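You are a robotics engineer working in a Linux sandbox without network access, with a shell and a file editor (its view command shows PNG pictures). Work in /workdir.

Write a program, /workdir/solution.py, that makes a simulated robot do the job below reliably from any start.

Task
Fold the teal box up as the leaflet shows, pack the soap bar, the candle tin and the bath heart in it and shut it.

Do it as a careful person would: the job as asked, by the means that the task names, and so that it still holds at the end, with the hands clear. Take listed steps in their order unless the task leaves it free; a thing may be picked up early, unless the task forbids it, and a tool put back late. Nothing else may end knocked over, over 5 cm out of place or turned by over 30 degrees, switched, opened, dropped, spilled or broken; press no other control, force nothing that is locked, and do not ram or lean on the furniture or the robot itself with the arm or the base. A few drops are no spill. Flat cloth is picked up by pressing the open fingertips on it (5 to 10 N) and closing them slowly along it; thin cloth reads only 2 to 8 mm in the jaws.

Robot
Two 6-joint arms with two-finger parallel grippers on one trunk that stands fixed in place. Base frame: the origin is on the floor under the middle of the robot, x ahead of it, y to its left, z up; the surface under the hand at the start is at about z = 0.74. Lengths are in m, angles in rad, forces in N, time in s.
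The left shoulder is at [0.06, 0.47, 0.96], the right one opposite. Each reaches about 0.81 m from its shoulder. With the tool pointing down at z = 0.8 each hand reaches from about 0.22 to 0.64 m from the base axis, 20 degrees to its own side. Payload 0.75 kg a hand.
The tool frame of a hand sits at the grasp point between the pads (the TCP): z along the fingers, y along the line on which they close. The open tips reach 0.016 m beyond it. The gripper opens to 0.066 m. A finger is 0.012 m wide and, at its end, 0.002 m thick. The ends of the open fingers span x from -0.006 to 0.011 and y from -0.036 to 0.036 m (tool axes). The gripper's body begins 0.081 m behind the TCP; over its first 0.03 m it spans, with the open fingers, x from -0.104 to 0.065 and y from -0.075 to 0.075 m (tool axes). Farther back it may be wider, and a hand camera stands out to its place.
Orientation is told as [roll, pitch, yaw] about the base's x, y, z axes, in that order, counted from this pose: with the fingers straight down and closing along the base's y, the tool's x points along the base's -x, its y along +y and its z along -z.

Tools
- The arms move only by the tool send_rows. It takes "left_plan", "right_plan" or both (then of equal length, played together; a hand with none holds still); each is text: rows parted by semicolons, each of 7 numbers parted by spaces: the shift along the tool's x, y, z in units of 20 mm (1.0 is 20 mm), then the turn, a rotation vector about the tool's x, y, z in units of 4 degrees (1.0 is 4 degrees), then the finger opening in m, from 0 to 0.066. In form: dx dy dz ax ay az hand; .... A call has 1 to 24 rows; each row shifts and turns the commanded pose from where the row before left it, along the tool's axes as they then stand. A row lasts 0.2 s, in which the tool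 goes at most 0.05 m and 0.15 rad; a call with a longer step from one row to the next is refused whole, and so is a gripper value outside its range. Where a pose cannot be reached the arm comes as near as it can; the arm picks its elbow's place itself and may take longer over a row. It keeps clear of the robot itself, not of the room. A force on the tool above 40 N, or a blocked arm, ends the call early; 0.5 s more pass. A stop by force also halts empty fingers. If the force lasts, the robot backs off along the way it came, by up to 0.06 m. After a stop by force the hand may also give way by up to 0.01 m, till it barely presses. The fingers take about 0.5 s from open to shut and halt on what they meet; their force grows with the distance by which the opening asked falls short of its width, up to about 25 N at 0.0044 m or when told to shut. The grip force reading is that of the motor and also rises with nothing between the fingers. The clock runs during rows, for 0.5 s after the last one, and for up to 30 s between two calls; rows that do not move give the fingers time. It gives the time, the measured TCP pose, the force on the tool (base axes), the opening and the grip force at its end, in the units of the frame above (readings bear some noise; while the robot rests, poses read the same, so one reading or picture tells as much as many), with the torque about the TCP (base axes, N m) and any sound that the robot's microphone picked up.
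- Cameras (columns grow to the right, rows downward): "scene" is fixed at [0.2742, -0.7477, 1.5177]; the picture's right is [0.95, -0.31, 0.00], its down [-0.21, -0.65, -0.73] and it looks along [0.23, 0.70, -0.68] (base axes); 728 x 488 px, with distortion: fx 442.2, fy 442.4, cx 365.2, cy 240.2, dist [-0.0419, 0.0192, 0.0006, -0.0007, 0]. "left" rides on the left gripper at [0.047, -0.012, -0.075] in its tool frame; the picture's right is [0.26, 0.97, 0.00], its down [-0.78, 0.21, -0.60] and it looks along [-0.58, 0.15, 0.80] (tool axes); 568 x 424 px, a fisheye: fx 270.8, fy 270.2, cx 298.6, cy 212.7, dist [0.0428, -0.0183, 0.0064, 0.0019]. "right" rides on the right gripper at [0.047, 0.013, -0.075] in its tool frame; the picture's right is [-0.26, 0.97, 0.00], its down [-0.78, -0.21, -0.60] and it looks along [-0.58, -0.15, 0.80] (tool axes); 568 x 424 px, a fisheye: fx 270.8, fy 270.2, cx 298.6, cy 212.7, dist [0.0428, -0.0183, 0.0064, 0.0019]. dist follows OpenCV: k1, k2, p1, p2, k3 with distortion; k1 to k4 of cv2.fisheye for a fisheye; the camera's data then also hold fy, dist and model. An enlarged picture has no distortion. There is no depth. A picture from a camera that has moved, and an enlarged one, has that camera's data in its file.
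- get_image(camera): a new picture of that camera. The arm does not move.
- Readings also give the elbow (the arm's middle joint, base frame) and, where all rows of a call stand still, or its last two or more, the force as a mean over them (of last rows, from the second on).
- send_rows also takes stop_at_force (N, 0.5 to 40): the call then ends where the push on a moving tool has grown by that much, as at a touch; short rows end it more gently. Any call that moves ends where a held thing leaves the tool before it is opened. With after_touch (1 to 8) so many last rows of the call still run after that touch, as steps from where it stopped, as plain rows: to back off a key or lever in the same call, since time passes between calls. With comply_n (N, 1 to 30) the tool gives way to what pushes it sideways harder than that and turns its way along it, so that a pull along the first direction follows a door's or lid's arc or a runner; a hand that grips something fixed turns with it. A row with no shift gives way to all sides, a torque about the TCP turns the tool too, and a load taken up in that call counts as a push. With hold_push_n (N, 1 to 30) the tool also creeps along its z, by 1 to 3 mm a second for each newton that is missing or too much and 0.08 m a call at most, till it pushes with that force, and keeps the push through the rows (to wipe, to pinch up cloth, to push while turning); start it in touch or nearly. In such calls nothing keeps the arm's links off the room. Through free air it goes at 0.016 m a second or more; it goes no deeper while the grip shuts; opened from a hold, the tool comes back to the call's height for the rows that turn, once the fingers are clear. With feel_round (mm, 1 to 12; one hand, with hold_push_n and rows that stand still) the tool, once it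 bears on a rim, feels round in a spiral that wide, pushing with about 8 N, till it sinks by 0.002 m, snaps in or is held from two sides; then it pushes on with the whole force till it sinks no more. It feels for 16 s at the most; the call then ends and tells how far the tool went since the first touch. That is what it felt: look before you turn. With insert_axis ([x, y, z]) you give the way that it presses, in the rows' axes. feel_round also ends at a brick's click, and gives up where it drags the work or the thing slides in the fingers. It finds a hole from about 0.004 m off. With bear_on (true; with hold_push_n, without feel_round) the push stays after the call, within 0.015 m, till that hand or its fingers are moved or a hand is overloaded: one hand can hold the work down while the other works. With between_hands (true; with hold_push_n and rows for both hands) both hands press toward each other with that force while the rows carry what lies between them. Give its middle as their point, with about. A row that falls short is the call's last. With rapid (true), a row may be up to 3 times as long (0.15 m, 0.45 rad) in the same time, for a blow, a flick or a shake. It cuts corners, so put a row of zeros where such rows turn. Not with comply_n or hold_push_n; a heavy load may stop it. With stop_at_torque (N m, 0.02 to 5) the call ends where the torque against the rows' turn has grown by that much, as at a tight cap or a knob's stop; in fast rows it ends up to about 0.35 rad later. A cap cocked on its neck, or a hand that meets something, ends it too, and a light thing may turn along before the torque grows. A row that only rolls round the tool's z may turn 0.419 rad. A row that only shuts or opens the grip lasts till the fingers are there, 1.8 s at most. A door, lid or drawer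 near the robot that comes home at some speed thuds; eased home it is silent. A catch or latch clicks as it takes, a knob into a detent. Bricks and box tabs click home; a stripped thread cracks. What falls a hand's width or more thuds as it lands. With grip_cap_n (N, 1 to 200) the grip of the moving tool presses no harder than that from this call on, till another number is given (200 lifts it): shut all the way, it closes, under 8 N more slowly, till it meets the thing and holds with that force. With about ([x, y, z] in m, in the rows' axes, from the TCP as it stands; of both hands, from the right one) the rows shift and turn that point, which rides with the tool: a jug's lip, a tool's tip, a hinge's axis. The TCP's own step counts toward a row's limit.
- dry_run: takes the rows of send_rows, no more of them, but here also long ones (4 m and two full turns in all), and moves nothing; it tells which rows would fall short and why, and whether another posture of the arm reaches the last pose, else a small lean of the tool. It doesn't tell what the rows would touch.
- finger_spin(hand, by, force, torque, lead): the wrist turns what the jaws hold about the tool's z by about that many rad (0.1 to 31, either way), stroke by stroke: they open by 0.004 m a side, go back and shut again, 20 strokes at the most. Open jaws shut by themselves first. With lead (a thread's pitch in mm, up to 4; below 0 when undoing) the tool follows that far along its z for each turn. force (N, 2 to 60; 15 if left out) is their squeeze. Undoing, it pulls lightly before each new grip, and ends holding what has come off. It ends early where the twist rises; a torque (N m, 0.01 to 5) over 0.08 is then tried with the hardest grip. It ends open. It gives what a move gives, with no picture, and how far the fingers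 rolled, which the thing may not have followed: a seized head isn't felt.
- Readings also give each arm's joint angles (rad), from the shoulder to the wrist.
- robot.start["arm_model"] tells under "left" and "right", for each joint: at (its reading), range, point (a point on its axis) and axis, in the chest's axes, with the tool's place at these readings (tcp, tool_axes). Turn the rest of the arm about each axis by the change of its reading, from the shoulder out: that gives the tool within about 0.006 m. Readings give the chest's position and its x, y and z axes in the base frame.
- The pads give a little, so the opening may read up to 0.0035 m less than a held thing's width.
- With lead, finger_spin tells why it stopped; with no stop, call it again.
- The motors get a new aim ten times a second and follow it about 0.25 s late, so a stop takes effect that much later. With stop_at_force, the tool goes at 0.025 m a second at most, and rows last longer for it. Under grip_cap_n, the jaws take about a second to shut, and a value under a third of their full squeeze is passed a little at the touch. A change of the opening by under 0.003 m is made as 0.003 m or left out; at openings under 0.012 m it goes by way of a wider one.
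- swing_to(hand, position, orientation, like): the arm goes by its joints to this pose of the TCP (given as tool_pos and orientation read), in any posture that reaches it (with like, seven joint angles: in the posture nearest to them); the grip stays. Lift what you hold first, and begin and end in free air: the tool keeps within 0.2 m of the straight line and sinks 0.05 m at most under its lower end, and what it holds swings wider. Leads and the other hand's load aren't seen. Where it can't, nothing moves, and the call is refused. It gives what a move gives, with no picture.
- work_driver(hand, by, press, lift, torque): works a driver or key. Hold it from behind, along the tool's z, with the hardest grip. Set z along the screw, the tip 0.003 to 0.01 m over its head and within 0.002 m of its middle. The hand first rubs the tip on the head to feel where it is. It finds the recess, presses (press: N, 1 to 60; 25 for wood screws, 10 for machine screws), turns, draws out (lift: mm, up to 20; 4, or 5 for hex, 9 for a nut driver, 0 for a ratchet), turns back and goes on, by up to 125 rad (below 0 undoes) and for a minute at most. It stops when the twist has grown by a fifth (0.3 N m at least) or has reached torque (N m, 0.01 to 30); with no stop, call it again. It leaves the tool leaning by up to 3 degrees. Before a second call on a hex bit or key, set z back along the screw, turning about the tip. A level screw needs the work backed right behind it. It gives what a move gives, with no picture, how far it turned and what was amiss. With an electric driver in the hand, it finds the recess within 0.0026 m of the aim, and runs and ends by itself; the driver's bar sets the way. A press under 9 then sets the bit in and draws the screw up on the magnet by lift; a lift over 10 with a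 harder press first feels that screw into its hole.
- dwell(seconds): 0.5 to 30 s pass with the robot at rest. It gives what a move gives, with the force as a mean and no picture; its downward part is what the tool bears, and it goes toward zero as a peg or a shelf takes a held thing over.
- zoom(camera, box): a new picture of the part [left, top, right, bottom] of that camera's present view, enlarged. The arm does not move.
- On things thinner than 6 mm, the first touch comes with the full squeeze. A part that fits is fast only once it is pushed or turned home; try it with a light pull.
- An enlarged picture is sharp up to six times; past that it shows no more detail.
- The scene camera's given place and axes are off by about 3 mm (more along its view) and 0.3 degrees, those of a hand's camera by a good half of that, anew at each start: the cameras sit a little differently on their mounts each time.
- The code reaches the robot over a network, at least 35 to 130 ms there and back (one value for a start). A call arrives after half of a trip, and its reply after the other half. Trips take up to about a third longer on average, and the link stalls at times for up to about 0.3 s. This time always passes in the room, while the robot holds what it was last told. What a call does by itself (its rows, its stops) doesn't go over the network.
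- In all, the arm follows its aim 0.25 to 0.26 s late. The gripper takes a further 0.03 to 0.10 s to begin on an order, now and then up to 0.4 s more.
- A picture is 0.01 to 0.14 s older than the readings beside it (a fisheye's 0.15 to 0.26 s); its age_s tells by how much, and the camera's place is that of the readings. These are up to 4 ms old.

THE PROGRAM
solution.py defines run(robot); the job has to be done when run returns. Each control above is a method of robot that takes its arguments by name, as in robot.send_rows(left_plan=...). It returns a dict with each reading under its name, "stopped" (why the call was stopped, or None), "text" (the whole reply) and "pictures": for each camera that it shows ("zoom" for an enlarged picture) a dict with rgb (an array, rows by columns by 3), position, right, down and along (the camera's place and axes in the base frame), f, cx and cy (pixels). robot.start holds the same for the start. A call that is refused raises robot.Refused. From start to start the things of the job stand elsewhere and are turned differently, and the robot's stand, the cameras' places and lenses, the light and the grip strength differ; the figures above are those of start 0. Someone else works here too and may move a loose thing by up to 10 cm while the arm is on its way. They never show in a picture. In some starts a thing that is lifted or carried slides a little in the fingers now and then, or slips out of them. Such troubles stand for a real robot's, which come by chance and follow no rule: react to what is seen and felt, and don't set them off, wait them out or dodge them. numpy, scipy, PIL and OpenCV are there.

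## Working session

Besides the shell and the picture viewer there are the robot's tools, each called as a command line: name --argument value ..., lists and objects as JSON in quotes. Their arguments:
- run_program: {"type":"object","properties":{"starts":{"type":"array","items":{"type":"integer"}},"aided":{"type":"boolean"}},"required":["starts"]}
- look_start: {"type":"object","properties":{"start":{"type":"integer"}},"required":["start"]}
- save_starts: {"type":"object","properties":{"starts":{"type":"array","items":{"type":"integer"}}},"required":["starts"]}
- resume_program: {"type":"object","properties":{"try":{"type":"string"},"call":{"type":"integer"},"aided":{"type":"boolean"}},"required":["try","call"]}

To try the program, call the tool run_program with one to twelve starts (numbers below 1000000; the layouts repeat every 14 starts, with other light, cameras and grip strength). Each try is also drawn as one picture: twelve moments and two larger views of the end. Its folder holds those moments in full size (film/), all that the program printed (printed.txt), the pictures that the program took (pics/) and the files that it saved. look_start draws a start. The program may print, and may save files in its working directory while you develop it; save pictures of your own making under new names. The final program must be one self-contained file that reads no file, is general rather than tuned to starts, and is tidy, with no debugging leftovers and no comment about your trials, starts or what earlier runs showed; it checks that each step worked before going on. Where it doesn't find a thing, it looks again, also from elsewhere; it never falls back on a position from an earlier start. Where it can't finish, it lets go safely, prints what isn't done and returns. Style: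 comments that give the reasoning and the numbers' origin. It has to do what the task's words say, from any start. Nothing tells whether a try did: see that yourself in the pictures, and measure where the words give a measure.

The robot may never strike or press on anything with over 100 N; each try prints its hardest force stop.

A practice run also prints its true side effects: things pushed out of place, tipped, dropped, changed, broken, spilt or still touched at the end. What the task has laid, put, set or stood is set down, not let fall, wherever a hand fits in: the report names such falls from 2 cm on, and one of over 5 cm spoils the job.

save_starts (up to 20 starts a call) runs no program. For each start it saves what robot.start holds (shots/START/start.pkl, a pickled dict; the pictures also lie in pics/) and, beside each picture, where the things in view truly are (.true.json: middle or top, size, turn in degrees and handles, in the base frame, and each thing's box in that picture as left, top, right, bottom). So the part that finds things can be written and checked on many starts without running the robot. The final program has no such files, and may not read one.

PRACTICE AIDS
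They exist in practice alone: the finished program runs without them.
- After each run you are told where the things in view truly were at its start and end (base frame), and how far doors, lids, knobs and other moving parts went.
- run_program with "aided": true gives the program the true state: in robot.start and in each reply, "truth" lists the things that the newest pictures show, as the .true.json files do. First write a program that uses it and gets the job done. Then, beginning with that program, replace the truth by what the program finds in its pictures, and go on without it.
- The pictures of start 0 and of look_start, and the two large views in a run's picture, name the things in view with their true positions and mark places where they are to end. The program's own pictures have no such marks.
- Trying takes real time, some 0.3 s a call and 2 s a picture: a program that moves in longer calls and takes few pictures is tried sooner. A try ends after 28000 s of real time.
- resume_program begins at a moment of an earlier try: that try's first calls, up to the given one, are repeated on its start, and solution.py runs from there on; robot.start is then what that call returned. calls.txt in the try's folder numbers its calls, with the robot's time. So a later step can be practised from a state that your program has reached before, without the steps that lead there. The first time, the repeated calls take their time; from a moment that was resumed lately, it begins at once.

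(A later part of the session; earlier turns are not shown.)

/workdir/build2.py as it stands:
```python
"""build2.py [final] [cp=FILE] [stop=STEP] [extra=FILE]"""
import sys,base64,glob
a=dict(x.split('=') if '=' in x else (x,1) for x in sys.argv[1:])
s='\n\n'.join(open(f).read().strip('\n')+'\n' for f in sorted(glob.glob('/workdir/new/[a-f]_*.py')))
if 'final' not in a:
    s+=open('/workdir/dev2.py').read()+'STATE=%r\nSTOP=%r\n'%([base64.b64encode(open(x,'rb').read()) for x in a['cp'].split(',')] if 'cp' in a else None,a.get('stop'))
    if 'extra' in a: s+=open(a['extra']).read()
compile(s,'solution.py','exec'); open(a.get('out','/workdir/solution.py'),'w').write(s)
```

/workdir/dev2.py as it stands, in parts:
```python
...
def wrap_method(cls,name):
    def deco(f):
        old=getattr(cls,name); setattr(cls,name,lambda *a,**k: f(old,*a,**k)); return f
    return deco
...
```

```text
truly, at the start (base frame, m): teal box middle [0.368, -0.004, 0.741], turned 178.0 degrees; soap bar middle [0.3, 0.245, 0.752], turned 112.0 degrees; teal box inside top [0.368, -0.006, 0.743], turned 178.0 degrees; candle tin middle [0.528, -0.404, 0.753], turned 135.0 degrees; bath heart middle [0.546, 0.358, 0.751], turned 119.0 degrees; teal box wall top middle [0.373, 0.142, 0.741], turned to -0.0 degrees (shut 90.0, open 0.0); teal box inner wall middle [0.374, 0.171, 0.741], turned to 0.0 degrees (shut 90.0, open 0.0); teal box front wall middle [0.372, 0.113, 0.741], turned to -0.0 degrees (shut 90.0, open 0.0); teal box right front ear middle [0.26, 0.117, 0.741], turned to -0.0 degrees (shut 90.0, open 0.0); teal box right back ear middle [0.252, -0.117, 0.741], turned to 0.0 degrees (shut 90.0, open 0.0); teal box right side middle [0.256, 0.0, 0.741], turned to 0.0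 degrees (shut 90.0, open 0.0); teal box left front ear middle [0.484, 0.11, 0.741], turned to -0.0 degrees (shut 90.0, open 0.0); teal box back wall middle [0.364, -0.121, 0.741], turned to -0.0 degrees (shut 90.0, open 0.0); teal box right lid wing middle [0.259, -0.233, 0.741], turned to 0.0 degrees (shut 90.0, open 0.0); teal box lid middle [0.361, -0.233, 0.741], turned to 0.0 degrees (shut 90.0, open 0.0); teal box left side middle [0.48, -0.008, 0.741], turned to 0.0 degrees (shut 90.0, open 0.0)
truly, at the end (base frame, m): teal box wall top middle [0.385, 0.111, 0.792], turned to 93.8 degrees (shut 90.0, open 0.0); teal box front wall middle [0.385, 0.114, 0.767], turned to 89.5 degrees (shut 90.0, open 0.0); teal box lid flap middle [0.385, 0.102, 0.769], turned to 86.7 degrees (shut 90.0, open 0.0); teal box inner wall middle [0.385, 0.107, 0.767], turned to 85.4 degrees (shut 90.0, open 0.0); teal box lid middle [0.388, 0.015, 0.791], turned to 93.0 degrees (shut 90.0, open 0.0); teal box right side middle [0.301, 0.02, 0.767], turned to 89.7 degrees (shut 90.0, open 0.0); teal box left side middle [0.474, 0.025, 0.767], turned to 90.2 degrees (shut 90.0, open 0.0); teal box back wall middle [0.39, -0.07, 0.767], turned to 87.6 degrees (shut 90.0, open 0.0); leaflet middle [0.695, -0.024, 0.873], turned -83.0 degrees
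truly, parts that move: teal box wall top turns from 90 (shut) to 0 (open) degrees: -0 at the start, -0.2 to 96.5 on the way, 93.8 at the end; teal box inner wall turns from 90 (shut) to 0 (open) degrees: 0 at the start, 0 to 109.3 on the way, 85.4 at the end; teal box front wall turns from 90 (shut) to 0 (open) degrees: -0 at the start, -0.1 to 91 on the way, 89.5 at the end; teal box right front ear turns from 90 (shut) to 0 (open) degrees: -0 at the start, -45.3 to 172 on the way, 89.6 at the end; teal box right back ear turns from 90 (shut) to 0 (open) degrees: 0 at the start, -45.3 to 172 on the way, 90 at the end; teal box right side turns from 90 (shut) to 0 (open) degrees: 0 at the start, 0 to 151.2 on the way, 89.7 at the end; teal box left front ear turns from 90 (shut) to 0 (open) degrees: -0 at the start, -74.6 to 172 on the way, 89.6 at the end; teal box back wall turns from 90 (shut) to 0 (open) degrees: -0 at the start, -0 to 90.5 on the way, 87.6 at the end
Backing off: stopped in row 4 (right hand): the held thing left the tool; the commanded pose is now the measured one.
The box is folded, packed and shut.

start 243: the program ran to its end; ended at 1074 s after 511 calls; force stops 0; side effects: none; picture: runs/100_start243/film.png
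truly, at the start (base frame, m): teal box middle [0.282, 0.0, 0.741], turned 153.0 degrees; soap bar middle [0.232, 0.289, 0.752], turned -63.0 degrees; teal box inside top [0.281, -0.002, 0.743], turned 153.0 degrees; candle tin middle [0.378, -0.512, 0.753], turned 132.0 degrees; bath heart middle [0.402, 0.317, 0.751], turned 137.0 degrees; teal box inner wall middle [0.362, 0.155, 0.741], turned to -0.0 degrees (shut 90.0, open 0.0); teal box wall top middle [0.349, 0.129, 0.741], turned to -0.0 degrees (shut 90.0, open 0.0); teal box front wall middle [0.336, 0.104, 0.741], turned to -0.0 degrees (shut 90.0, open 0.0); teal box left front ear middle [0.435, 0.052, 0.741], turned to -0.0 degrees (shut 90.0, open 0.0); teal box left back ear middle [0.327, -0.156, 0.741], turned to 0.0 degrees (shut 90.0, open 0.0); teal box right front ear middle [0.236, 0.156, 0.741], turned to -0.0 degrees (shut 90.0, open 0.0); leaflet middle [0.62, 0.036, 0.873], turned -80.0 degrees; teal box back wall middle [0.227, -0.104, 0.741], turned to -0.0 degrees (shut 90.0, open 0.0); teal box left side middle [0.381, -0.052, 0.741], turned to 0.0 degrees (shut 90.0, open 0.0); teal box left lid wing middle [0.265, -0.254, 0.741], turned to 0.0 degrees (shut 90.0, open 0.0); teal box lid middle [0.176, -0.204, 0.741], turned to 0.0 degrees (shut 90.0, open 0.0)
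truly, at the end (base frame, m): teal box wall top middle [0.373, 0.098, 0.792], turned to 94.0 degrees (shut 90.0, open 0.0); teal box front wall middle [0.372, 0.101, 0.767], turned to 89.5 degrees (shut 90.0, open 0.0); teal box lid flap middle [0.373, 0.089, 0.769], turned to 86.7 degrees (shut 90.0, open 0.0); teal box inner wall middle [0.373, 0.094, 0.767], turned to 85.2 degrees (shut 90.0, open 0.0); teal box lid middle [0.381, 0.002, 0.791], turned to 93.1 degrees (shut 90.0, open 0.0); teal box right lid wing middle [0.3, -0.002, 0.771], turned to 93.5 degrees (shut 90.0, open 0.0); teal box right side middle [0.294, 0.002, 0.767], turned to 89.8 degrees (shut 90.0, open 0.0); teal box left side middle [0.467, 0.017, 0.767], turned to 89.7 degrees (shut 90.0, open 0.0); leaflet middle [0.62, 0.036, 0.873], turned -80.0 degrees; teal box back wall middle [0.389, -0.083, 0.767], turned to 87.7 degrees (shut 90.0, open 0.0)
truly, parts that move: teal box inner wall turns from 90 (shut) to 0 (open) degrees: -0 at the start, -0 to 109.3 on the way, 85.2 at the end; teal box wall top turns from 90 (shut) to 0 (open) degrees: -0 at the start, -0.2 to 97.6 on the way, 94 at the end; teal box front wall turns from 90 (shut) to 0 (open) degrees: -0 at the start, -0.3 to 90.8 on the way, 89.5 at the end; teal box left front ear turns from 90 (shut) to 0 (open) degrees: -0 at the start, -55.7 to 172 on the way, 89.6 at the end; teal box left back ear turns from 90 (shut) to 0 (open) degrees: 0 at the start, -55.6 to 167.5 on the way, 89.5 at the end; teal box right front ear turns from 90 (shut) to 0 (open) degrees: -0 at the start, -52.8 to 172 on the way, 89.6 at the end; teal box back wall turns from 90 (shut) to 0 (open) degrees: -0 at the start, -1.1 to 90.5 on the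 way, 87.7 at the end; teal box left side turns from 90 (shut) to 0 (open) degrees: 0 at the start, 0 to 154.3 on the way, 89.7 at the end
Backing off: the candle tin slipped out of the fingers.
The box is folded, packed and shut.

start 244: the program ran to its end; ended at 1033 s after 496 calls; force stops 0; side effects: none; picture: runs/100_start244/film.png
truly, at the start (base frame, m): teal box middle [0.327, 0.05, 0.741], turned 176.0 degrees; soap bar middle [0.234, 0.406, 0.752], turned -56.0 degrees; teal box inside top [0.327, 0.049, 0.743], turned 176.0 degrees; candle tin middle [0.408, -0.341, 0.753], turned 153.0 degrees; bath heart middle [0.516, 0.257, 0.751], turned -151.0 degrees; teal box inner wall middle [0.339, 0.225, 0.741], turned to 0.0 degrees (shut 90.0, open 0.0); teal box back wall middle [0.318, -0.067, 0.741], turned to -0.0 degrees (shut 90.0, open 0.0); teal box wall top middle [0.337, 0.196, 0.741], turned to -0.0 degrees (shut 90.0, open 0.0); teal box left front ear middle [0.447, 0.16, 0.741], turned to -0.0 degrees (shut 90.0, open 0.0); teal box right back ear middle [0.207, -0.058, 0.741], turned to 0.0 degrees (shut 90.0, open 0.0); teal box right side middle [0.215, 0.058, 0.741], turned to 0.0 degrees (shut 90.0, open 0.0); teal box front wall middle [0.335, 0.167, 0.741], turned to -0.0 degrees (shut 90.0, open 0.0); teal box left back ear middle [0.43, -0.074, 0.741], turned to 0.0 degrees (shut 90.0, open 0.0); teal box lid middle [0.311, -0.178, 0.741], turned to 0.0 degrees (shut 90.0, open 0.0); teal box left side middle [0.439, 0.043, 0.741], turned to 0.0 degrees (shut 90.0, open 0.0); teal box right lid wing middle [0.209, -0.174, 0.741], turned to 0.0 degrees (shut 90.0, open 0.0)
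truly, at the end (base frame, m): teal box wall top middle [0.385, 0.114, 0.792], turned to 94.2 degrees (shut 90.0, open 0.0); teal box front wall middle [0.385, 0.117, 0.767], turned to 89.5 degrees (shut 90.0, open 0.0); teal box lid flap middle [0.385, 0.106, 0.77], turned to 86.7 degrees (shut 90.0, open 0.0); teal box inner wall middle [0.385, 0.11, 0.767], turned to 85.0 degrees (shut 90.0, open 0.0); teal box lid middle [0.385, 0.018, 0.792], turned to 93.0 degrees (shut 90.0, open 0.0); teal box right lid wing middle [0.304, 0.021, 0.772], turned to 93.7 degrees (shut 90.0, open 0.0); teal box right side middle [0.298, 0.025, 0.767], turned to 89.8 degrees (shut 90.0, open 0.0); teal box left side middle [0.471, 0.026, 0.767], turned to 90.0 degrees (shut 90.0, open 0.0); teal box back wall middle [0.385, -0.067, 0.767], turned to 87.6 degrees (shut 90.0, open 0.0)
truly, parts that move: teal box inner wall turns from 90 (shut) to 0 (open) degrees: 0 at the start, 0 to 109.2 on the way, 85 at the end; teal box back wall turns from 90 (shut) to 0 (open) degrees: -0 at the start, -0.6 to 90.5 on the way, 87.6 at the end; teal box wall top turns from 90 (shut) to 0 (open) degrees: -0 at the start, -0 to 97.8 on the way, 94.2 at the end; teal box left front ear turns from 90 (shut) to 0 (open) degrees: -0 at the start, -73 to 166.3 on the way, 89.6 at the end; teal box right back ear turns from 90 (shut) to 0 (open) degrees: 0 at the start, -71.1 to 172 on the way, 89.5 at the end; teal box right side turns from 90 (shut) to 0 (open) degrees: 0 at the start, 0 to 158.6 on the way, 89.8 at the end; teal box front wall turns from 90 (shut) to 0 (open) degrees: -0 at the start, -0.1 to 90.7 on the way, 89.5 at the end; teal box left back ear turns from 90 (shut) to 0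 (open) degrees: 0 at the start, -72.9 to 171.1 on the way, 89.5 at the end
The box is folded, packed and shut.

start 245: the program ran to its end; ended at 912 s after 442 calls; force stops 0; side effects: none; picture: runs/100_start245/film.png
truly, at the start (base frame, m): teal box middle [0.377, 0.031, 0.741], turned 171.0 degrees; soap bar middle [0.629, 0.256, 0.752], turned -62.0 degrees; teal box inside top [0.377, 0.03, 0.743], turned 171.0 degrees; candle tin middle [0.544, -0.276, 0.753], turned -43.0 degrees; bath heart middle [0.403, 0.335, 0.751], turned -8.0 degrees; teal box back wall middle [0.36, -0.084, 0.741], turned to -0.0 degrees (shut 90.0, open 0.0); teal box right back ear middle [0.249, -0.067, 0.741], turned to 0.0 degrees (shut 90.0, open 0.0); teal box lid middle [0.343, -0.195, 0.741], turned to 0.0 degrees (shut 90.0, open 0.0); teal box left back ear middle [0.47, -0.101, 0.741], turned to 0.0 degrees (shut 90.0, open 0.0); teal box right side middle [0.267, 0.048, 0.741], turned to 0.0 degrees (shut 90.0, open 0.0); teal box right front ear middle [0.285, 0.165, 0.741], turned to -0.0 degrees (shut 90.0, open 0.0); teal box right lid wing middle [0.241, -0.183, 0.741], turned to 0.0 degrees (shut 90.0, open 0.0); teal box left side middle [0.488, 0.014, 0.741], turned to 0.0 degrees (shut 90.0, open 0.0); teal box front wall middle [0.395, 0.147, 0.741], turned to -0.0 degrees (shut 90.0, open 0.0); teal box wall top middle [0.4, 0.176, 0.741], turned to -0.0 degrees (shut 90.0, open 0.0); teal box left lid wing middle [0.443, -0.214, 0.741], turned to 0.0 degrees (shut 90.0, open 0.0)
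truly, at the end (base frame, m): teal box middle [0.373, 0.022, 0.741], turned 179.0 degrees; teal box wall top middle [0.375, 0.11, 0.792], turned to 93.9 degrees (shut 90.0, open 0.0); teal box front wall middle [0.375, 0.114, 0.767], turned to 89.5 degrees (shut 90.0, open 0.0); teal box lid flap middle [0.375, 0.102, 0.77], turned to 86.8 degrees (shut 90.0, open 0.0); teal box inner wall middle [0.375, 0.107, 0.767], turned to 85.3 degrees (shut 90.0, open 0.0); teal box lid middle [0.373, 0.015, 0.792], turned to 92.9 degrees (shut 90.0, open 0.0); teal box right lid wing middle [0.292, 0.02, 0.772], turned to 94.0 degrees (shut 90.0, open 0.0); teal box right side middle [0.287, 0.024, 0.767], turned to 90.3 degrees (shut 90.0, open 0.0); teal box left side middle [0.459, 0.02, 0.767], turned to 90.3 degrees (shut 90.0, open 0.0); teal box back wall middle [0.371, -0.071, 0.767], turned to 87.7 degrees (shut 90.0, open 0.0)
truly, parts that move: teal box back wall turns from 90 (shut) to 0 (open) degrees: -0 at the start, -0.9 to 90.5 on the way, 87.7 at the end; teal box right back ear turns from 90 (shut) to 0 (open) degrees: 0 at the start, -70.1 to 172 on the way, 90.8 at the end; teal box lid turns from 90 (shut) to 0 (open) degrees: 0 at the start, -0.1 to 92.9 on the way, 92.9 at the end; teal box left back ear turns from 90 (shut) to 0 (open) degrees: 0 at the start, -75.2 to 172 on the way, 90.2 at the end; teal box right side turns from 90 (shut) to 0 (open) degrees: 0 at the start, 0 to 158.3 on the way, 90.3 at the end; teal box right front ear turns from 90 (shut) to 0 (open) degrees: -0 at the start, -70.2 to 172 on the way, 89.6 at the end; teal box right lid wing turns from 90 (shut) to 0 (open) degrees: 0 at the start, 0 to 165.2 on the way, 94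 at the end; teal box left side turns from 90 (shut) to 0 (open) degrees: 0 at the start, 0 to 160 on the way, 90.3 at the end
The box is folded, packed and shut.

start 246: the program ran to its end; ended at 1035 s after 520 calls; force stops 0; side effects: none; picture: runs/100_start246/film.png
truly, at the start (base frame, m): teal box middle [0.389, 0.11, 0.741], turned 174.0 degrees; soap bar middle [0.572, 0.12, 0.752], turned -113.0 degrees; teal box inside top [0.389, 0.108, 0.743], turned 174.0 degrees; candle tin middle [0.564, -0.203, 0.753], turned 83.0 degrees; bath heart middle [0.403, 0.371, 0.751], turned -23.0 degrees; teal box wall top middle [0.405, 0.255, 0.741], turned to -0.0 degrees (shut 90.0, open 0.0); teal box inner wall middle [0.408, 0.284, 0.741], turned to 0.0 degrees (shut 90.0, open 0.0); teal box front wall middle [0.402, 0.227, 0.741], turned to -0.0 degrees (shut 90.0, open 0.0); teal box right front ear middle [0.29, 0.239, 0.741], turned to -0.0 degrees (shut 90.0, open 0.0); teal box left front ear middle [0.513, 0.215, 0.741], turned to -0.0 degrees (shut 90.0, open 0.0); teal box right back ear middle [0.265, 0.006, 0.741], turned to 0.0 degrees (shut 90.0, open 0.0); teal box right lid wing middle [0.263, -0.111, 0.741], turned to 0.0 degrees (shut 90.0, open 0.0); teal box back wall middle [0.377, -0.007, 0.741], turned to -0.0 degrees (shut 90.0, open 0.0); teal box lid middle [0.365, -0.118, 0.741], turned to 0.0 degrees (shut 90.0, open 0.0); teal box right side middle [0.278, 0.122, 0.741], turned to 0.0 degrees (shut 90.0, open 0.0); teal box left side middle [0.501, 0.098, 0.741], turned to 0.0 degrees (shut 90.0, open 0.0)
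truly, at the end (base frame, m): teal box wall top middle [0.396, 0.121, 0.792], turned to 93.8 degrees (shut 90.0, open 0.0); teal box front wall middle [0.396, 0.125, 0.767], turned to 89.5 degrees (shut 90.0, open 0.0); teal box lid flap middle [0.396, 0.113, 0.769], turned to 86.6 degrees (shut 90.0, open 0.0); teal box inner wall middle [0.396, 0.117, 0.767], turned to 85.3 degrees (shut 90.0, open 0.0); teal box lid middle [0.397, 0.026, 0.791], turned to 93.1 degrees (shut 90.0, open 0.0); teal box right lid wing middle [0.315, 0.028, 0.771], turned to 91.6 degrees (shut 90.0, open 0.0); teal box right side middle [0.31, 0.032, 0.767], turned to 90.1 degrees (shut 90.0, open 0.0); teal box left side middle [0.483, 0.033, 0.767], turned to 89.7 degrees (shut 90.0, open 0.0); teal box back wall middle [0.398, -0.06, 0.767], turned to 87.6 degrees (shut 90.0, open 0.0); leaflet middle [0.76, 0.143, 0.873], turned -88.0 degrees
truly, parts that move: teal box wall top turns from 90 (shut) to 0 (open) degrees: -0 at the start, -0 to 96.8 on the way, 93.8 at the end; teal box inner wall turns from 90 (shut) to 0 (open) degrees: 0 at the start, 0 to 109.4 on the way, 85.3 at the end; teal box front wall turns from 90 (shut) to 0 (open) degrees: -0 at the start, -0.1 to 90.9 on the way, 89.5 at the end; teal box right front ear turns from 90 (shut) to 0 (open) degrees: -0 at the start, -69.5 to 172 on the way, 89.6 at the end; teal box left front ear turns from 90 (shut) to 0 (open) degrees: -0 at the start, -42.2 to 169.1 on the way, 89.6 at the end; teal box right back ear turns from 90 (shut) to 0 (open) degrees: 0 at the start, -69.4 to 172 on the way, 90.3 at the end; teal box right lid wing turns from 90 (shut) to 0 (open) degrees: 0 at the start, 0 to 162.3 on the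 way, 91.6 at the end; teal box back wall turns from 90 (shut) to 0 (open) degrees: -0 at the start, -0 to 90.5 on the way, 87.6 at the end
Backing off: stopped in row 4 (left hand): the held thing left the tool; the commanded pose is now the measured one.
Backing off: stopped in row 4 (left hand): the held thing left the tool; the commanded pose is now the measured one.
The box is folded, packed and shut.

start 247: the program ran to its end; ended at 1047 s after 492 calls; force stops 0; side effects: none; picture: runs/100_start247/film.png
truly, at the start (base frame, m): teal box middle [0.431, -0.029, 0.741], turned 168.0 degrees; soap bar middle [0.351, 0.316, 0.752], turned 31.0 degrees; teal box inside top [0.431, -0.031, 0.743], turned 168.0 degrees; candle tin middle [0.647, -0.351, 0.753], turned -170.0 degrees; bath heart middle [0.288, 0.165, 0.751], turned 108.0 degrees; teal box right back ear middle [0.298, -0.12, 0.741], turned to 0.0 degrees (shut 90.0, open 0.0); teal box back wall middle [0.407, -0.144, 0.741], turned to -0.0 degrees (shut 90.0, open 0.0); teal box right front ear middle [0.346, 0.109, 0.741], turned to -0.0 degrees (shut 90.0, open 0.0); teal box inner wall middle [0.468, 0.141, 0.741], turned to 0.0 degrees (shut 90.0, open 0.0); teal box right lid wing middle [0.284, -0.236, 0.741], turned to 0.0 degrees (shut 90.0, open 0.0); teal box wall top middle [0.462, 0.114, 0.741], turned to -0.0 degrees (shut 90.0, open 0.0); teal box right side middle [0.322, -0.006, 0.741], turned to 0.0 degrees (shut 90.0, open 0.0); teal box lid middle [0.384, -0.254, 0.741], turned to 0.0 degrees (shut 90.0, open 0.0); teal box front wall middle [0.456, 0.085, 0.741], turned to -0.0 degrees (shut 90.0, open 0.0); teal box left back ear middle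 [0.517, -0.167, 0.741], turned to 0.0 degrees (shut 90.0, open 0.0); teal box left lid wing middle [0.483, -0.278, 0.741], turned to 0.0 degrees (shut 90.0, open 0.0)
truly, at the end (base frame, m): teal box wall top middle [0.388, 0.131, 0.792], turned to 93.9 degrees (shut 90.0, open 0.0); teal box front wall middle [0.388, 0.135, 0.767], turned to 89.5 degrees (shut 90.0, open 0.0); teal box lid flap middle [0.388, 0.123, 0.769], turned to 86.7 degrees (shut 90.0, open 0.0); teal box inner wall middle [0.388, 0.127, 0.767], turned to 85.3 degrees (shut 90.0, open 0.0); teal box lid middle [0.385, 0.036, 0.791], turned to 93.1 degrees (shut 90.0, open 0.0); teal box right lid wing middle [0.303, 0.042, 0.771], turned to 91.0 degrees (shut 90.0, open 0.0); teal box right side middle [0.299, 0.046, 0.767], turned to 90.2 degrees (shut 90.0, open 0.0); teal box left side middle [0.472, 0.04, 0.767], turned to 90.0 degrees (shut 90.0, open 0.0); teal box back wall middle [0.382, -0.05, 0.767], turned to 87.6 degrees (shut 90.0, open 0.0)
truly, parts that move: teal box right back ear turns from 90 (shut) to 0 (open) degrees: 0 at the start, -73.1 to 172 on the way, 90.2 at the end; teal box back wall turns from 90 (shut) to 0 (open) degrees: -0 at the start, -0.1 to 90.5 on the way, 87.6 at the end; teal box right front ear turns from 90 (shut) to 0 (open) degrees: -0 at the start, -73.1 to 172 on the way, 89.6 at the end; teal box inner wall turns from 90 (shut) to 0 (open) degrees: 0 at the start, 0 to 111.3 on the way, 85.3 at the end; teal box right lid wing turns from 90 (shut) to 0 (open) degrees: 0 at the start, 0 to 164.9 on the way, 91 at the end; teal box wall top turns from 90 (shut) to 0 (open) degrees: -0 at the start, -0 to 98 on the way, 93.9 at the end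; teal box right side turns from 90 (shut) to 0 (open) degrees: 0 at the start, 0 to 159.3 on the way, 90.2 at the end; teal box lid turns from 90 (shut) to 0 (open) degrees: 0 at the start, 0 to 93.1 on the way, 93.1 at the end
The box is folded, packed and shut.
```

```bash
cd /workdir; cat mont.py; ls runs/100_start239/pics | wc -l; ls runs/100_start239/pics | tr '\n' ' '; echo; cat runs/100_start239/printed.txt
```

```text
import sys,cv2,glob,numpy as np
run=sys.argv[1]; c=int(sys.argv[2]); w=int(sys.argv[3]); h=int(w*424/568)
fs=sum([sorted(glob.glob(f'runs/{run}/pics/{int(n):03d}_*.png')) for n in sys.argv[4:]],[])
W=np.zeros((h*((len(fs)+c-1)//c),w*c,3),np.uint8)
for i,f in enumerate(fs):
    im=cv2.resize((255*(cv2.imread(f)/255.)**0.7).astype(np.uint8),(w,h),interpolation=cv2.INTER_AREA)
    cv2.putText(im,f.split('/')[-1][:-4],(3,16),0,0.55,(0,0,255),2); W[i//c*h:i//c*h+h,i%c*w:i%c*w+w]=im
cv2.imwrite('pics/s.png',W)
212
000_left.json 000_left.png 000_right.json 000_right.png 000_scene.json 000_scene.png 004_scene.json 004_scene.png 005_left.json 005_left.png 006_right.json 006_right.png 008_left.json 008_left.png 009_right.json 009_right.png 012_left.json 012_left.png 013_right.json 013_right.png 015_left.json 015_left.png 016_right.json 016_right.png 019_left.json 019_left.png 020_right.json 020_right.png 024_left.json 024_left.png 025_right.json 025_right.png 027_left.json 027_left.png 028_right.json 028_right.png 031_left.json 031_left.png 032_right.json 032_right.png 036_right.json 036_right.png 051_right.json 051_right.png 056_left.json 056_left.png 057_right.json 057_right.png 060_left.json 060_left.png 074_left.json 074_left.png 078_left.json 078_left.png 079_right.json 079_right.png 083_left.json 083_left.png 094_left.json 094_left.png 095_right.json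 095_right.png 098_left.json 098_left.png 106_left.json 106_left.png 107_right.json 107_right.png 109_right.json 109_right.png 120_left.json 120_left.png 121_right.json 121_right.png 123_right.json 123_right.png 134_left.json 134_left.png 135_right.json 135_right.png 137_right.json 137_right.png 148_left.json 148_left.png 149_right.json 149_right.png 153_right.json 153_right.png 167_left.json 167_left.png 168_right.json 168_right.png 170_left.json 170_left.png 178_left.json 178_left.png 179_right.json 179_right.png 181_right.json 181_right.png 191_left.json 191_left.png 192_right.json 192_right.png 196_right.json 196_right.png 209_left.json 209_left.png 210_right.json 210_right.png 214_left.json 214_left.png 226_left.json 226_left.png 227_right.json 227_right.png 231_left.json 231_left.png 243_left.json 243_left.png 244_right.json 244_right.png 247_right.json 247_right.png 259_left.json 259_left.png 260_right.json 260_right.png 264_right.json 264_right.png 276_left.json 276_left.png 277_right.json 277_right.png 279_left.json 279_left.png 290_left.json 290_left.png 291_right.json 291_right.png 293_left.json 293_left.png 303_left.json 303_left.png 304_right.json 304_right.png 308_left.json 308_left.png 350_left.json 350_left.png 351_right.json 351_right.png 354_left.json 354_left.png 393_left.json 393_left.png 394_right.json 394_right.png 398_left.json 398_left.png 439_left.json 439_left.png 440_right.json 440_right.png 443_left.json 443_left.png 482_left.json 482_left.png 483_right.json 483_right.png 486_left.json 486_left.png 526_left.json 526_left.png 527_right.json 527_right.png 530_left.json 530_left.png 570_left.json 570_left.png 571_right.json 571_right.png 574_left.json 574_left.png 613_left.json 613_left.png 614_right.json 614_right.png 617_left.json 617_left.png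 657_left.json 657_left.png 658_right.json 658_right.png 660_left.json 660_left.png 667_left.json 667_left.png 668_right.json 668_right.png 671_left.json 671_left.png 711_left.json 711_left.png 712_right.json 712_right.png 715_left.json 715_left.png 754_left.json 754_left.png 755_right.json 755_right.png 
Giving up: could not roll the front wall.
Not done: roll the front wall, raise the back wall, fold the wingL, fold the wingR, fold the flap, pack the soap bar, pack the candle tin, pack the bath heart, shut the lid
```

View /workdir/runs/100_start239/film.png

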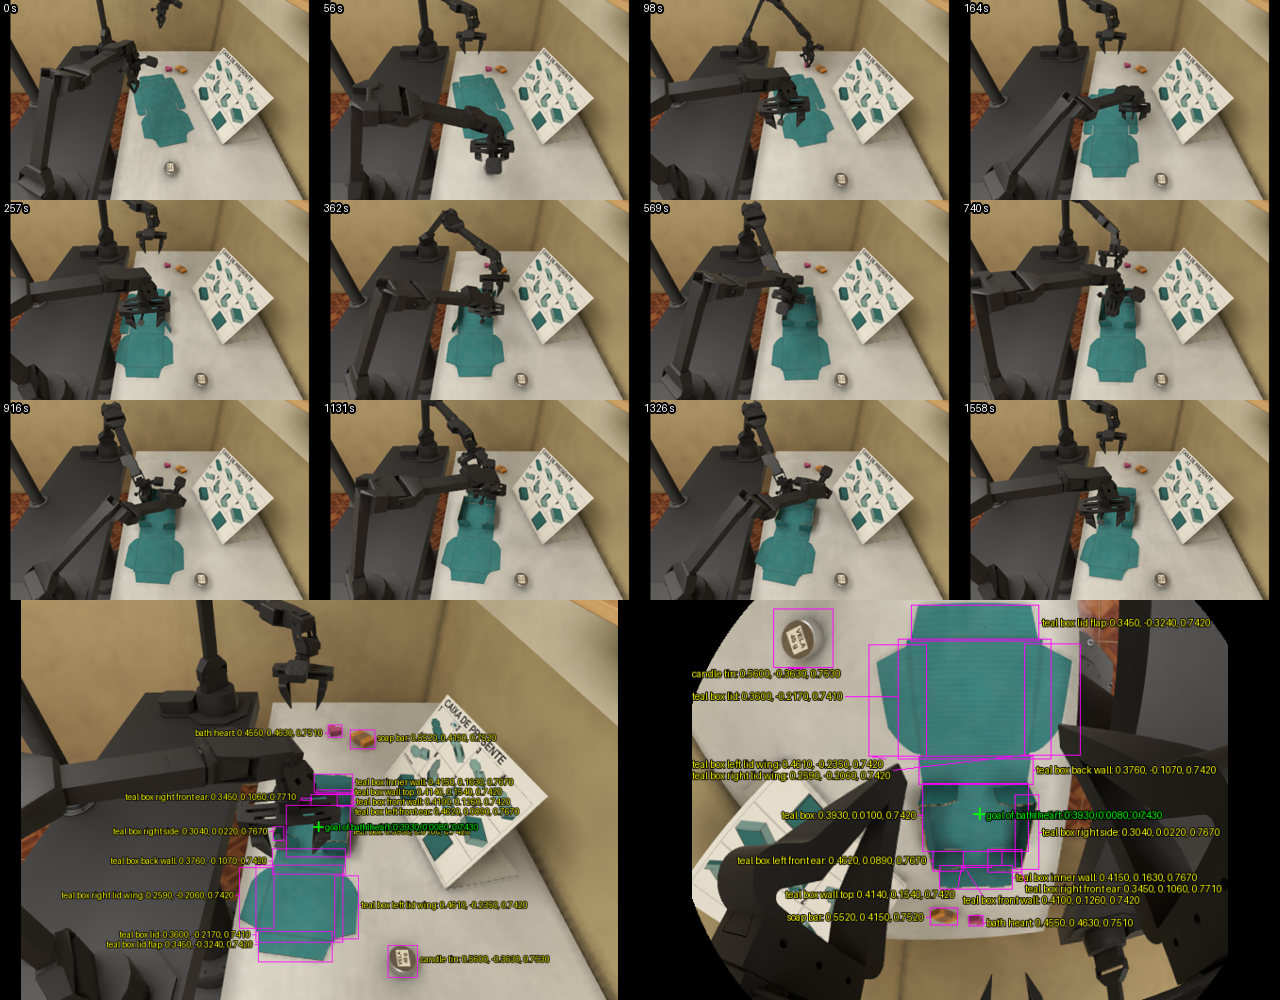

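```bash
cd /workdir && python3 mont.py 100_start239 4 400 276 277 279 290 291 293 303 304 308 350 351 354 393 394 439 440
```

```text
(no output)
```

View /workdir/pics/s.png

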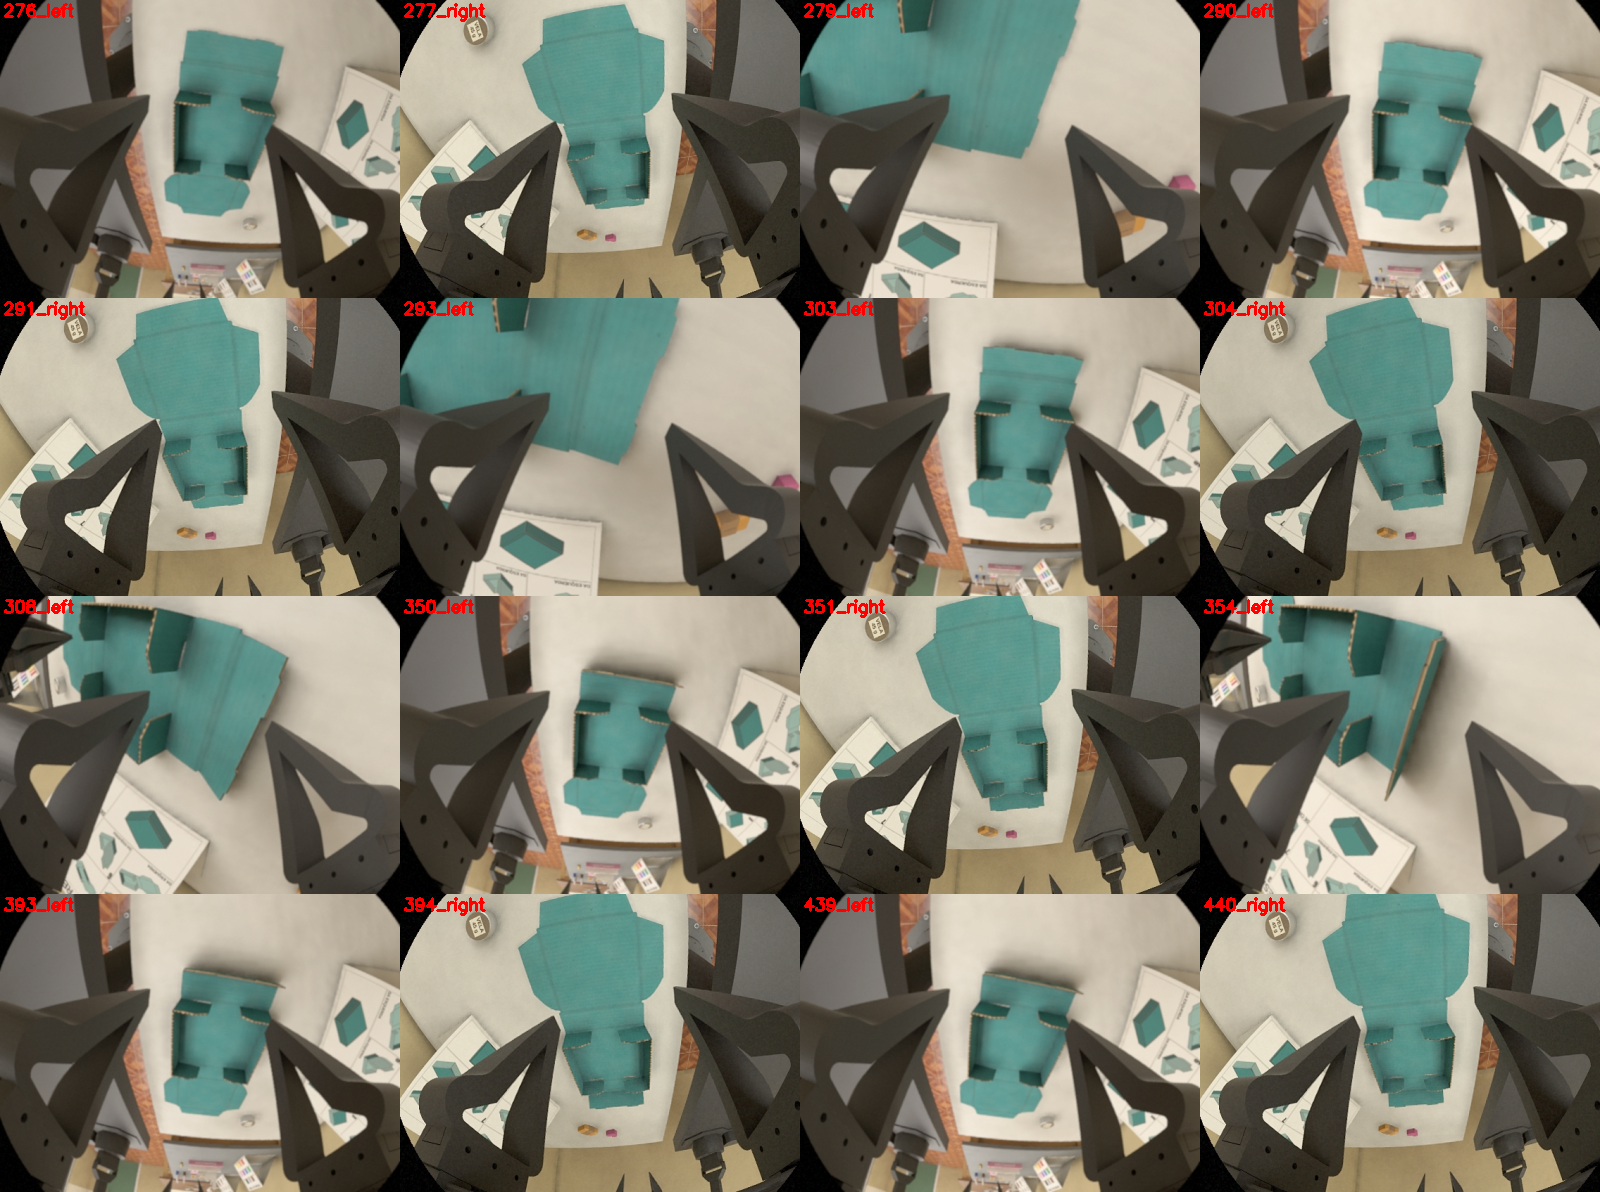

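```bash
cd /workdir && cat > exp/k6.py <<'EOF'
@wrap_method(Job,'attempt')
def _(old,self,action,*a):
    if self.count['roll the front wall']>4: raise SystemExit
    old(self,action,*a)
EOF
python3 build2.py stop="roll the front wall" extra=exp/k6.py; grep -n "" runs/100_start239/calls.txt | sed -n 245,300p | tr '\n' ';'; for f in runs/09[1]*/log.txt; do grep -A1 "roll the front wall fold_front" $f | grep look | sed 's/.*e(/e(/' | cut -c1-70 | tr '\n' '|'; echo; done
```

```text
245:245 495.6 s send_rows;246:246 498.5 s send_rows;247:247 500.5 s send_rows;248:248 505.9 s send_rows;249:249 505.9 s get_image;250:250 506.1 s get_image;251:251 512.4 s send_rows;252:252 512.4 s get_image;253:253 514.3 s send_rows;254:254 515.1 s send_rows;255:255 515.9 s send_rows;256:256 517.2 s send_rows;257:257 518.8 s send_rows;258:258 522.0 s send_rows;259:259 525.0 s send_rows;260:260 526.9 s send_rows;261:261 532.1 s send_rows;262:262 532.2 s get_image;263:263 532.3 s get_image;264:264 539.3 s send_rows;265:265 544.2 s send_rows;266:266 544.3 s get_image;267:267 546.2 s send_rows;268:268 547.6 s send_rows;269:269 551.2 s send_rows;270:270 555.0 s send_rows;271:271 558.3 s send_rows;272:272 560.1 s send_rows;273:273 561.9 s send_rows;274:274 563.7 s send_rows;275:275 565.6 s send_rows;276:276 567.4 s send_rows;277:277 568.8 s send_rows;278:278 572.8 s send_rows;279:279 577.0 s send_rows;280:280 581.0 s send_rows;281:281 582.4 s send_rows;282:282 585.0 s send_rows;283:283 586.8 s send_rows;284:284 589.4 s send_rows;285:285 591.1 s send_rows;286:286 593.7 s send_rows;287:287 595.9 s send_rows;288:288 598.9 s send_rows;289:289 600.8 s send_rows;290:290 603.4 s send_rows;291:291 605.4 s send_rows;292:292 608.0 s send_rows;293:293 609.7 s send_rows;294:294 612.9 s send_rows;295:295 614.9 s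 send_rows;296:296 617.5 s send_rows;297:297 619.2 s send_rows;298:298 621.8 s send_rows;299:299 623.8 s send_rows;300:300 625.1 s send_rows;  look #272 590s (399,12,-181.4) w0.001 top 11 inner -4|  look #285 620s (401,9,-181.0) w0.001 top 19 inner -3|  look #337 749s (390,13,-182.5) w0.001 front 89 top 91 inner 89|
  look #224 482s (383,5,178.6) w0.002 top 3 inner 11|
  look #242 507s (384,5,182.4) w0.001 top 11 inner 3 feR 90 feL 85|  look #333 736s (372,21,179.0) w0.000 front 90 top 90 inner 93|
  look #317 694s (405,9,189.5) w0.007 top 9 inner 2|  look #378 846s (359,24,187.7) w0.000 front 92 top 90 inner 90|
  look #224 465s (392,28,177.3) w0.002 top 8 inner 7|
  look #206 434s (383,12,180.6) w0.002 top 1 inner 10|
  look #226 471s (394,8,179.0) w0.001 top 4 inner 3|
  look #219 472s (396,13,179.4) w0.002 top 4 inner 5|

  look #249 541s (391,-20,-1.3) w0.002 top 0 inner 7|
  look #235 483s (387,5,180.0) w0.002 top 10 inner -1|
  look #232 489s (389,-8,-0.3) w0.001 top 8 inner 1|
```

run_program --starts '[239]' --aided true

```text
start 239: the program ran to its end; ended at 593 s after 287 calls; force stops 0; side effects: none; picture: runs/101_start239/film.png
truly, at the start (base frame, m): teal box middle [0.387, 0.161, 0.741], turned -168.0 degrees; soap bar middle [0.552, 0.415, 0.752], turned 126.0 degrees; teal box inside top [0.387, 0.16, 0.743], turned -168.0 degrees; candle tin middle [0.442, -0.313, 0.753], turned 90.0 degrees; bath heart middle [0.461, 0.416, 0.751], turned -27.0 degrees; teal box right back ear middle [0.302, 0.024, 0.741], turned to 0.0 degrees (shut 90.0, open 0.0); teal box right lid wing middle [0.337, -0.088, 0.741], turned to 0.0 degrees (shut 90.0, open 0.0); teal box back wall middle [0.412, 0.047, 0.741], turned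 to -0.0 degrees (shut 90.0, open 0.0); teal box right side middle [0.277, 0.138, 0.741], turned to 0.0 degrees (shut 90.0, open 0.0); teal box lid middle [0.436, -0.063, 0.741], turned to 0.0 degrees (shut 90.0, open 0.0); teal box lid flap middle [0.459, -0.167, 0.741], turned to 0.0 degrees (shut 90.0, open 0.0); teal box left back ear middle [0.521, 0.071, 0.741], turned to 0.0 degrees (shut 90.0, open 0.0); teal box left lid wing middle [0.536, -0.044, 0.741], turned to 0.0 degrees (shut 90.0, open 0.0); teal box right front ear middle [0.253, 0.252, 0.741], turned to -0.0 degrees (shut 90.0, open 0.0); teal box inner wall middle [0.35, 0.332, 0.741], turned to 0.0 degrees (shut 90.0, open 0.0); teal box left side middle [0.497, 0.185, 0.741], turned to 0.0 degrees (shut 90.0, open 0.0)
truly, at the end (base frame, m): teal box middle [0.398, 0.0, 0.742], turned 178.0 degrees; soap bar middle [0.552, 0.415, 0.752], turned 126.0 degrees; teal box inside top [0.398, -0.002, 0.743], turned 178.0 degrees; candle tin middle [0.56, -0.362, 0.753], turned 91.0 degrees; bath heart middle [0.452, 0.46, 0.751], turned -27.0 degrees; teal box wall top middle [0.401, 0.089, 0.793], turned to 80.1 degrees (shut 90.0, open 0.0); teal box front wall middle [0.401, 0.092, 0.767], turned to 89.5 degrees (shut 90.0, open 0.0); teal box inner wall middle [0.401, 0.085, 0.769], turned to 99.0 degrees (shut 90.0, open 0.0); teal box lid flap middle [0.387, -0.336, 0.742], turned to 0.0 degrees (shut 90.0, open 0.0); teal box lid middle [0.391, -0.229, 0.741], turned to 0.0 degrees (shut 90.0, open 0.0); teal box right lid wing middle [0.289, -0.229, 0.742], turned to 0.0 degrees (shut 90.0, open 0.0); teal box left lid wing middle [0.492, -0.236, 0.742], turned to 0.0 degrees (shut 90.0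, open 0.0); teal box right back ear middle [0.337, -0.085, 0.767], turned to 91.9 degrees (shut 90.0, open 0.0); teal box right side middle [0.311, 0.003, 0.767], turned to 89.1 degrees (shut 90.0, open 0.0); teal box back wall middle [0.394, -0.117, 0.741], turned to -0.0 degrees (shut 90.0, open 0.0); teal box left back ear middle [0.453, -0.091, 0.766], turned to 88.0 degrees (shut 90.0, open 0.0)
truly, parts that move: teal box right back ear turns from 90 (shut) to 0 (open) degrees: 0 at the start, -69 to 172 on the way, 91.9 at the end; teal box right lid wing turns from 90 (shut) to 0 (open) degrees: 0 at the start, 0 to 0 on the way, 0 at the end; teal box back wall turns from 90 (shut) to 0 (open) degrees: -0 at the start, -0 to -0 on the way, -0 at the end; teal box right side turns from 90 (shut) to 0 (open) degrees: 0 at the start, 0 to 158 on the way, 89.1 at the end; teal box lid turns from 90 (shut) to 0 (open) degrees: 0 at the start, 0 to 0 on the way, 0 at the end; teal box lid flap turns from 90 (shut) to 0 (open) degrees: 0 at the start, 0 to 0 on the way, 0 at the end; teal box left back ear turns from 90 (shut) to 0 (open) degrees: 0 at the start, -70 to 168.3 on the way, 88 at the end; teal box left lid wing turns from 90 (shut) to 0 (open) degrees: 0 at the start, 0 to 0 on the way, 0 at the end
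```

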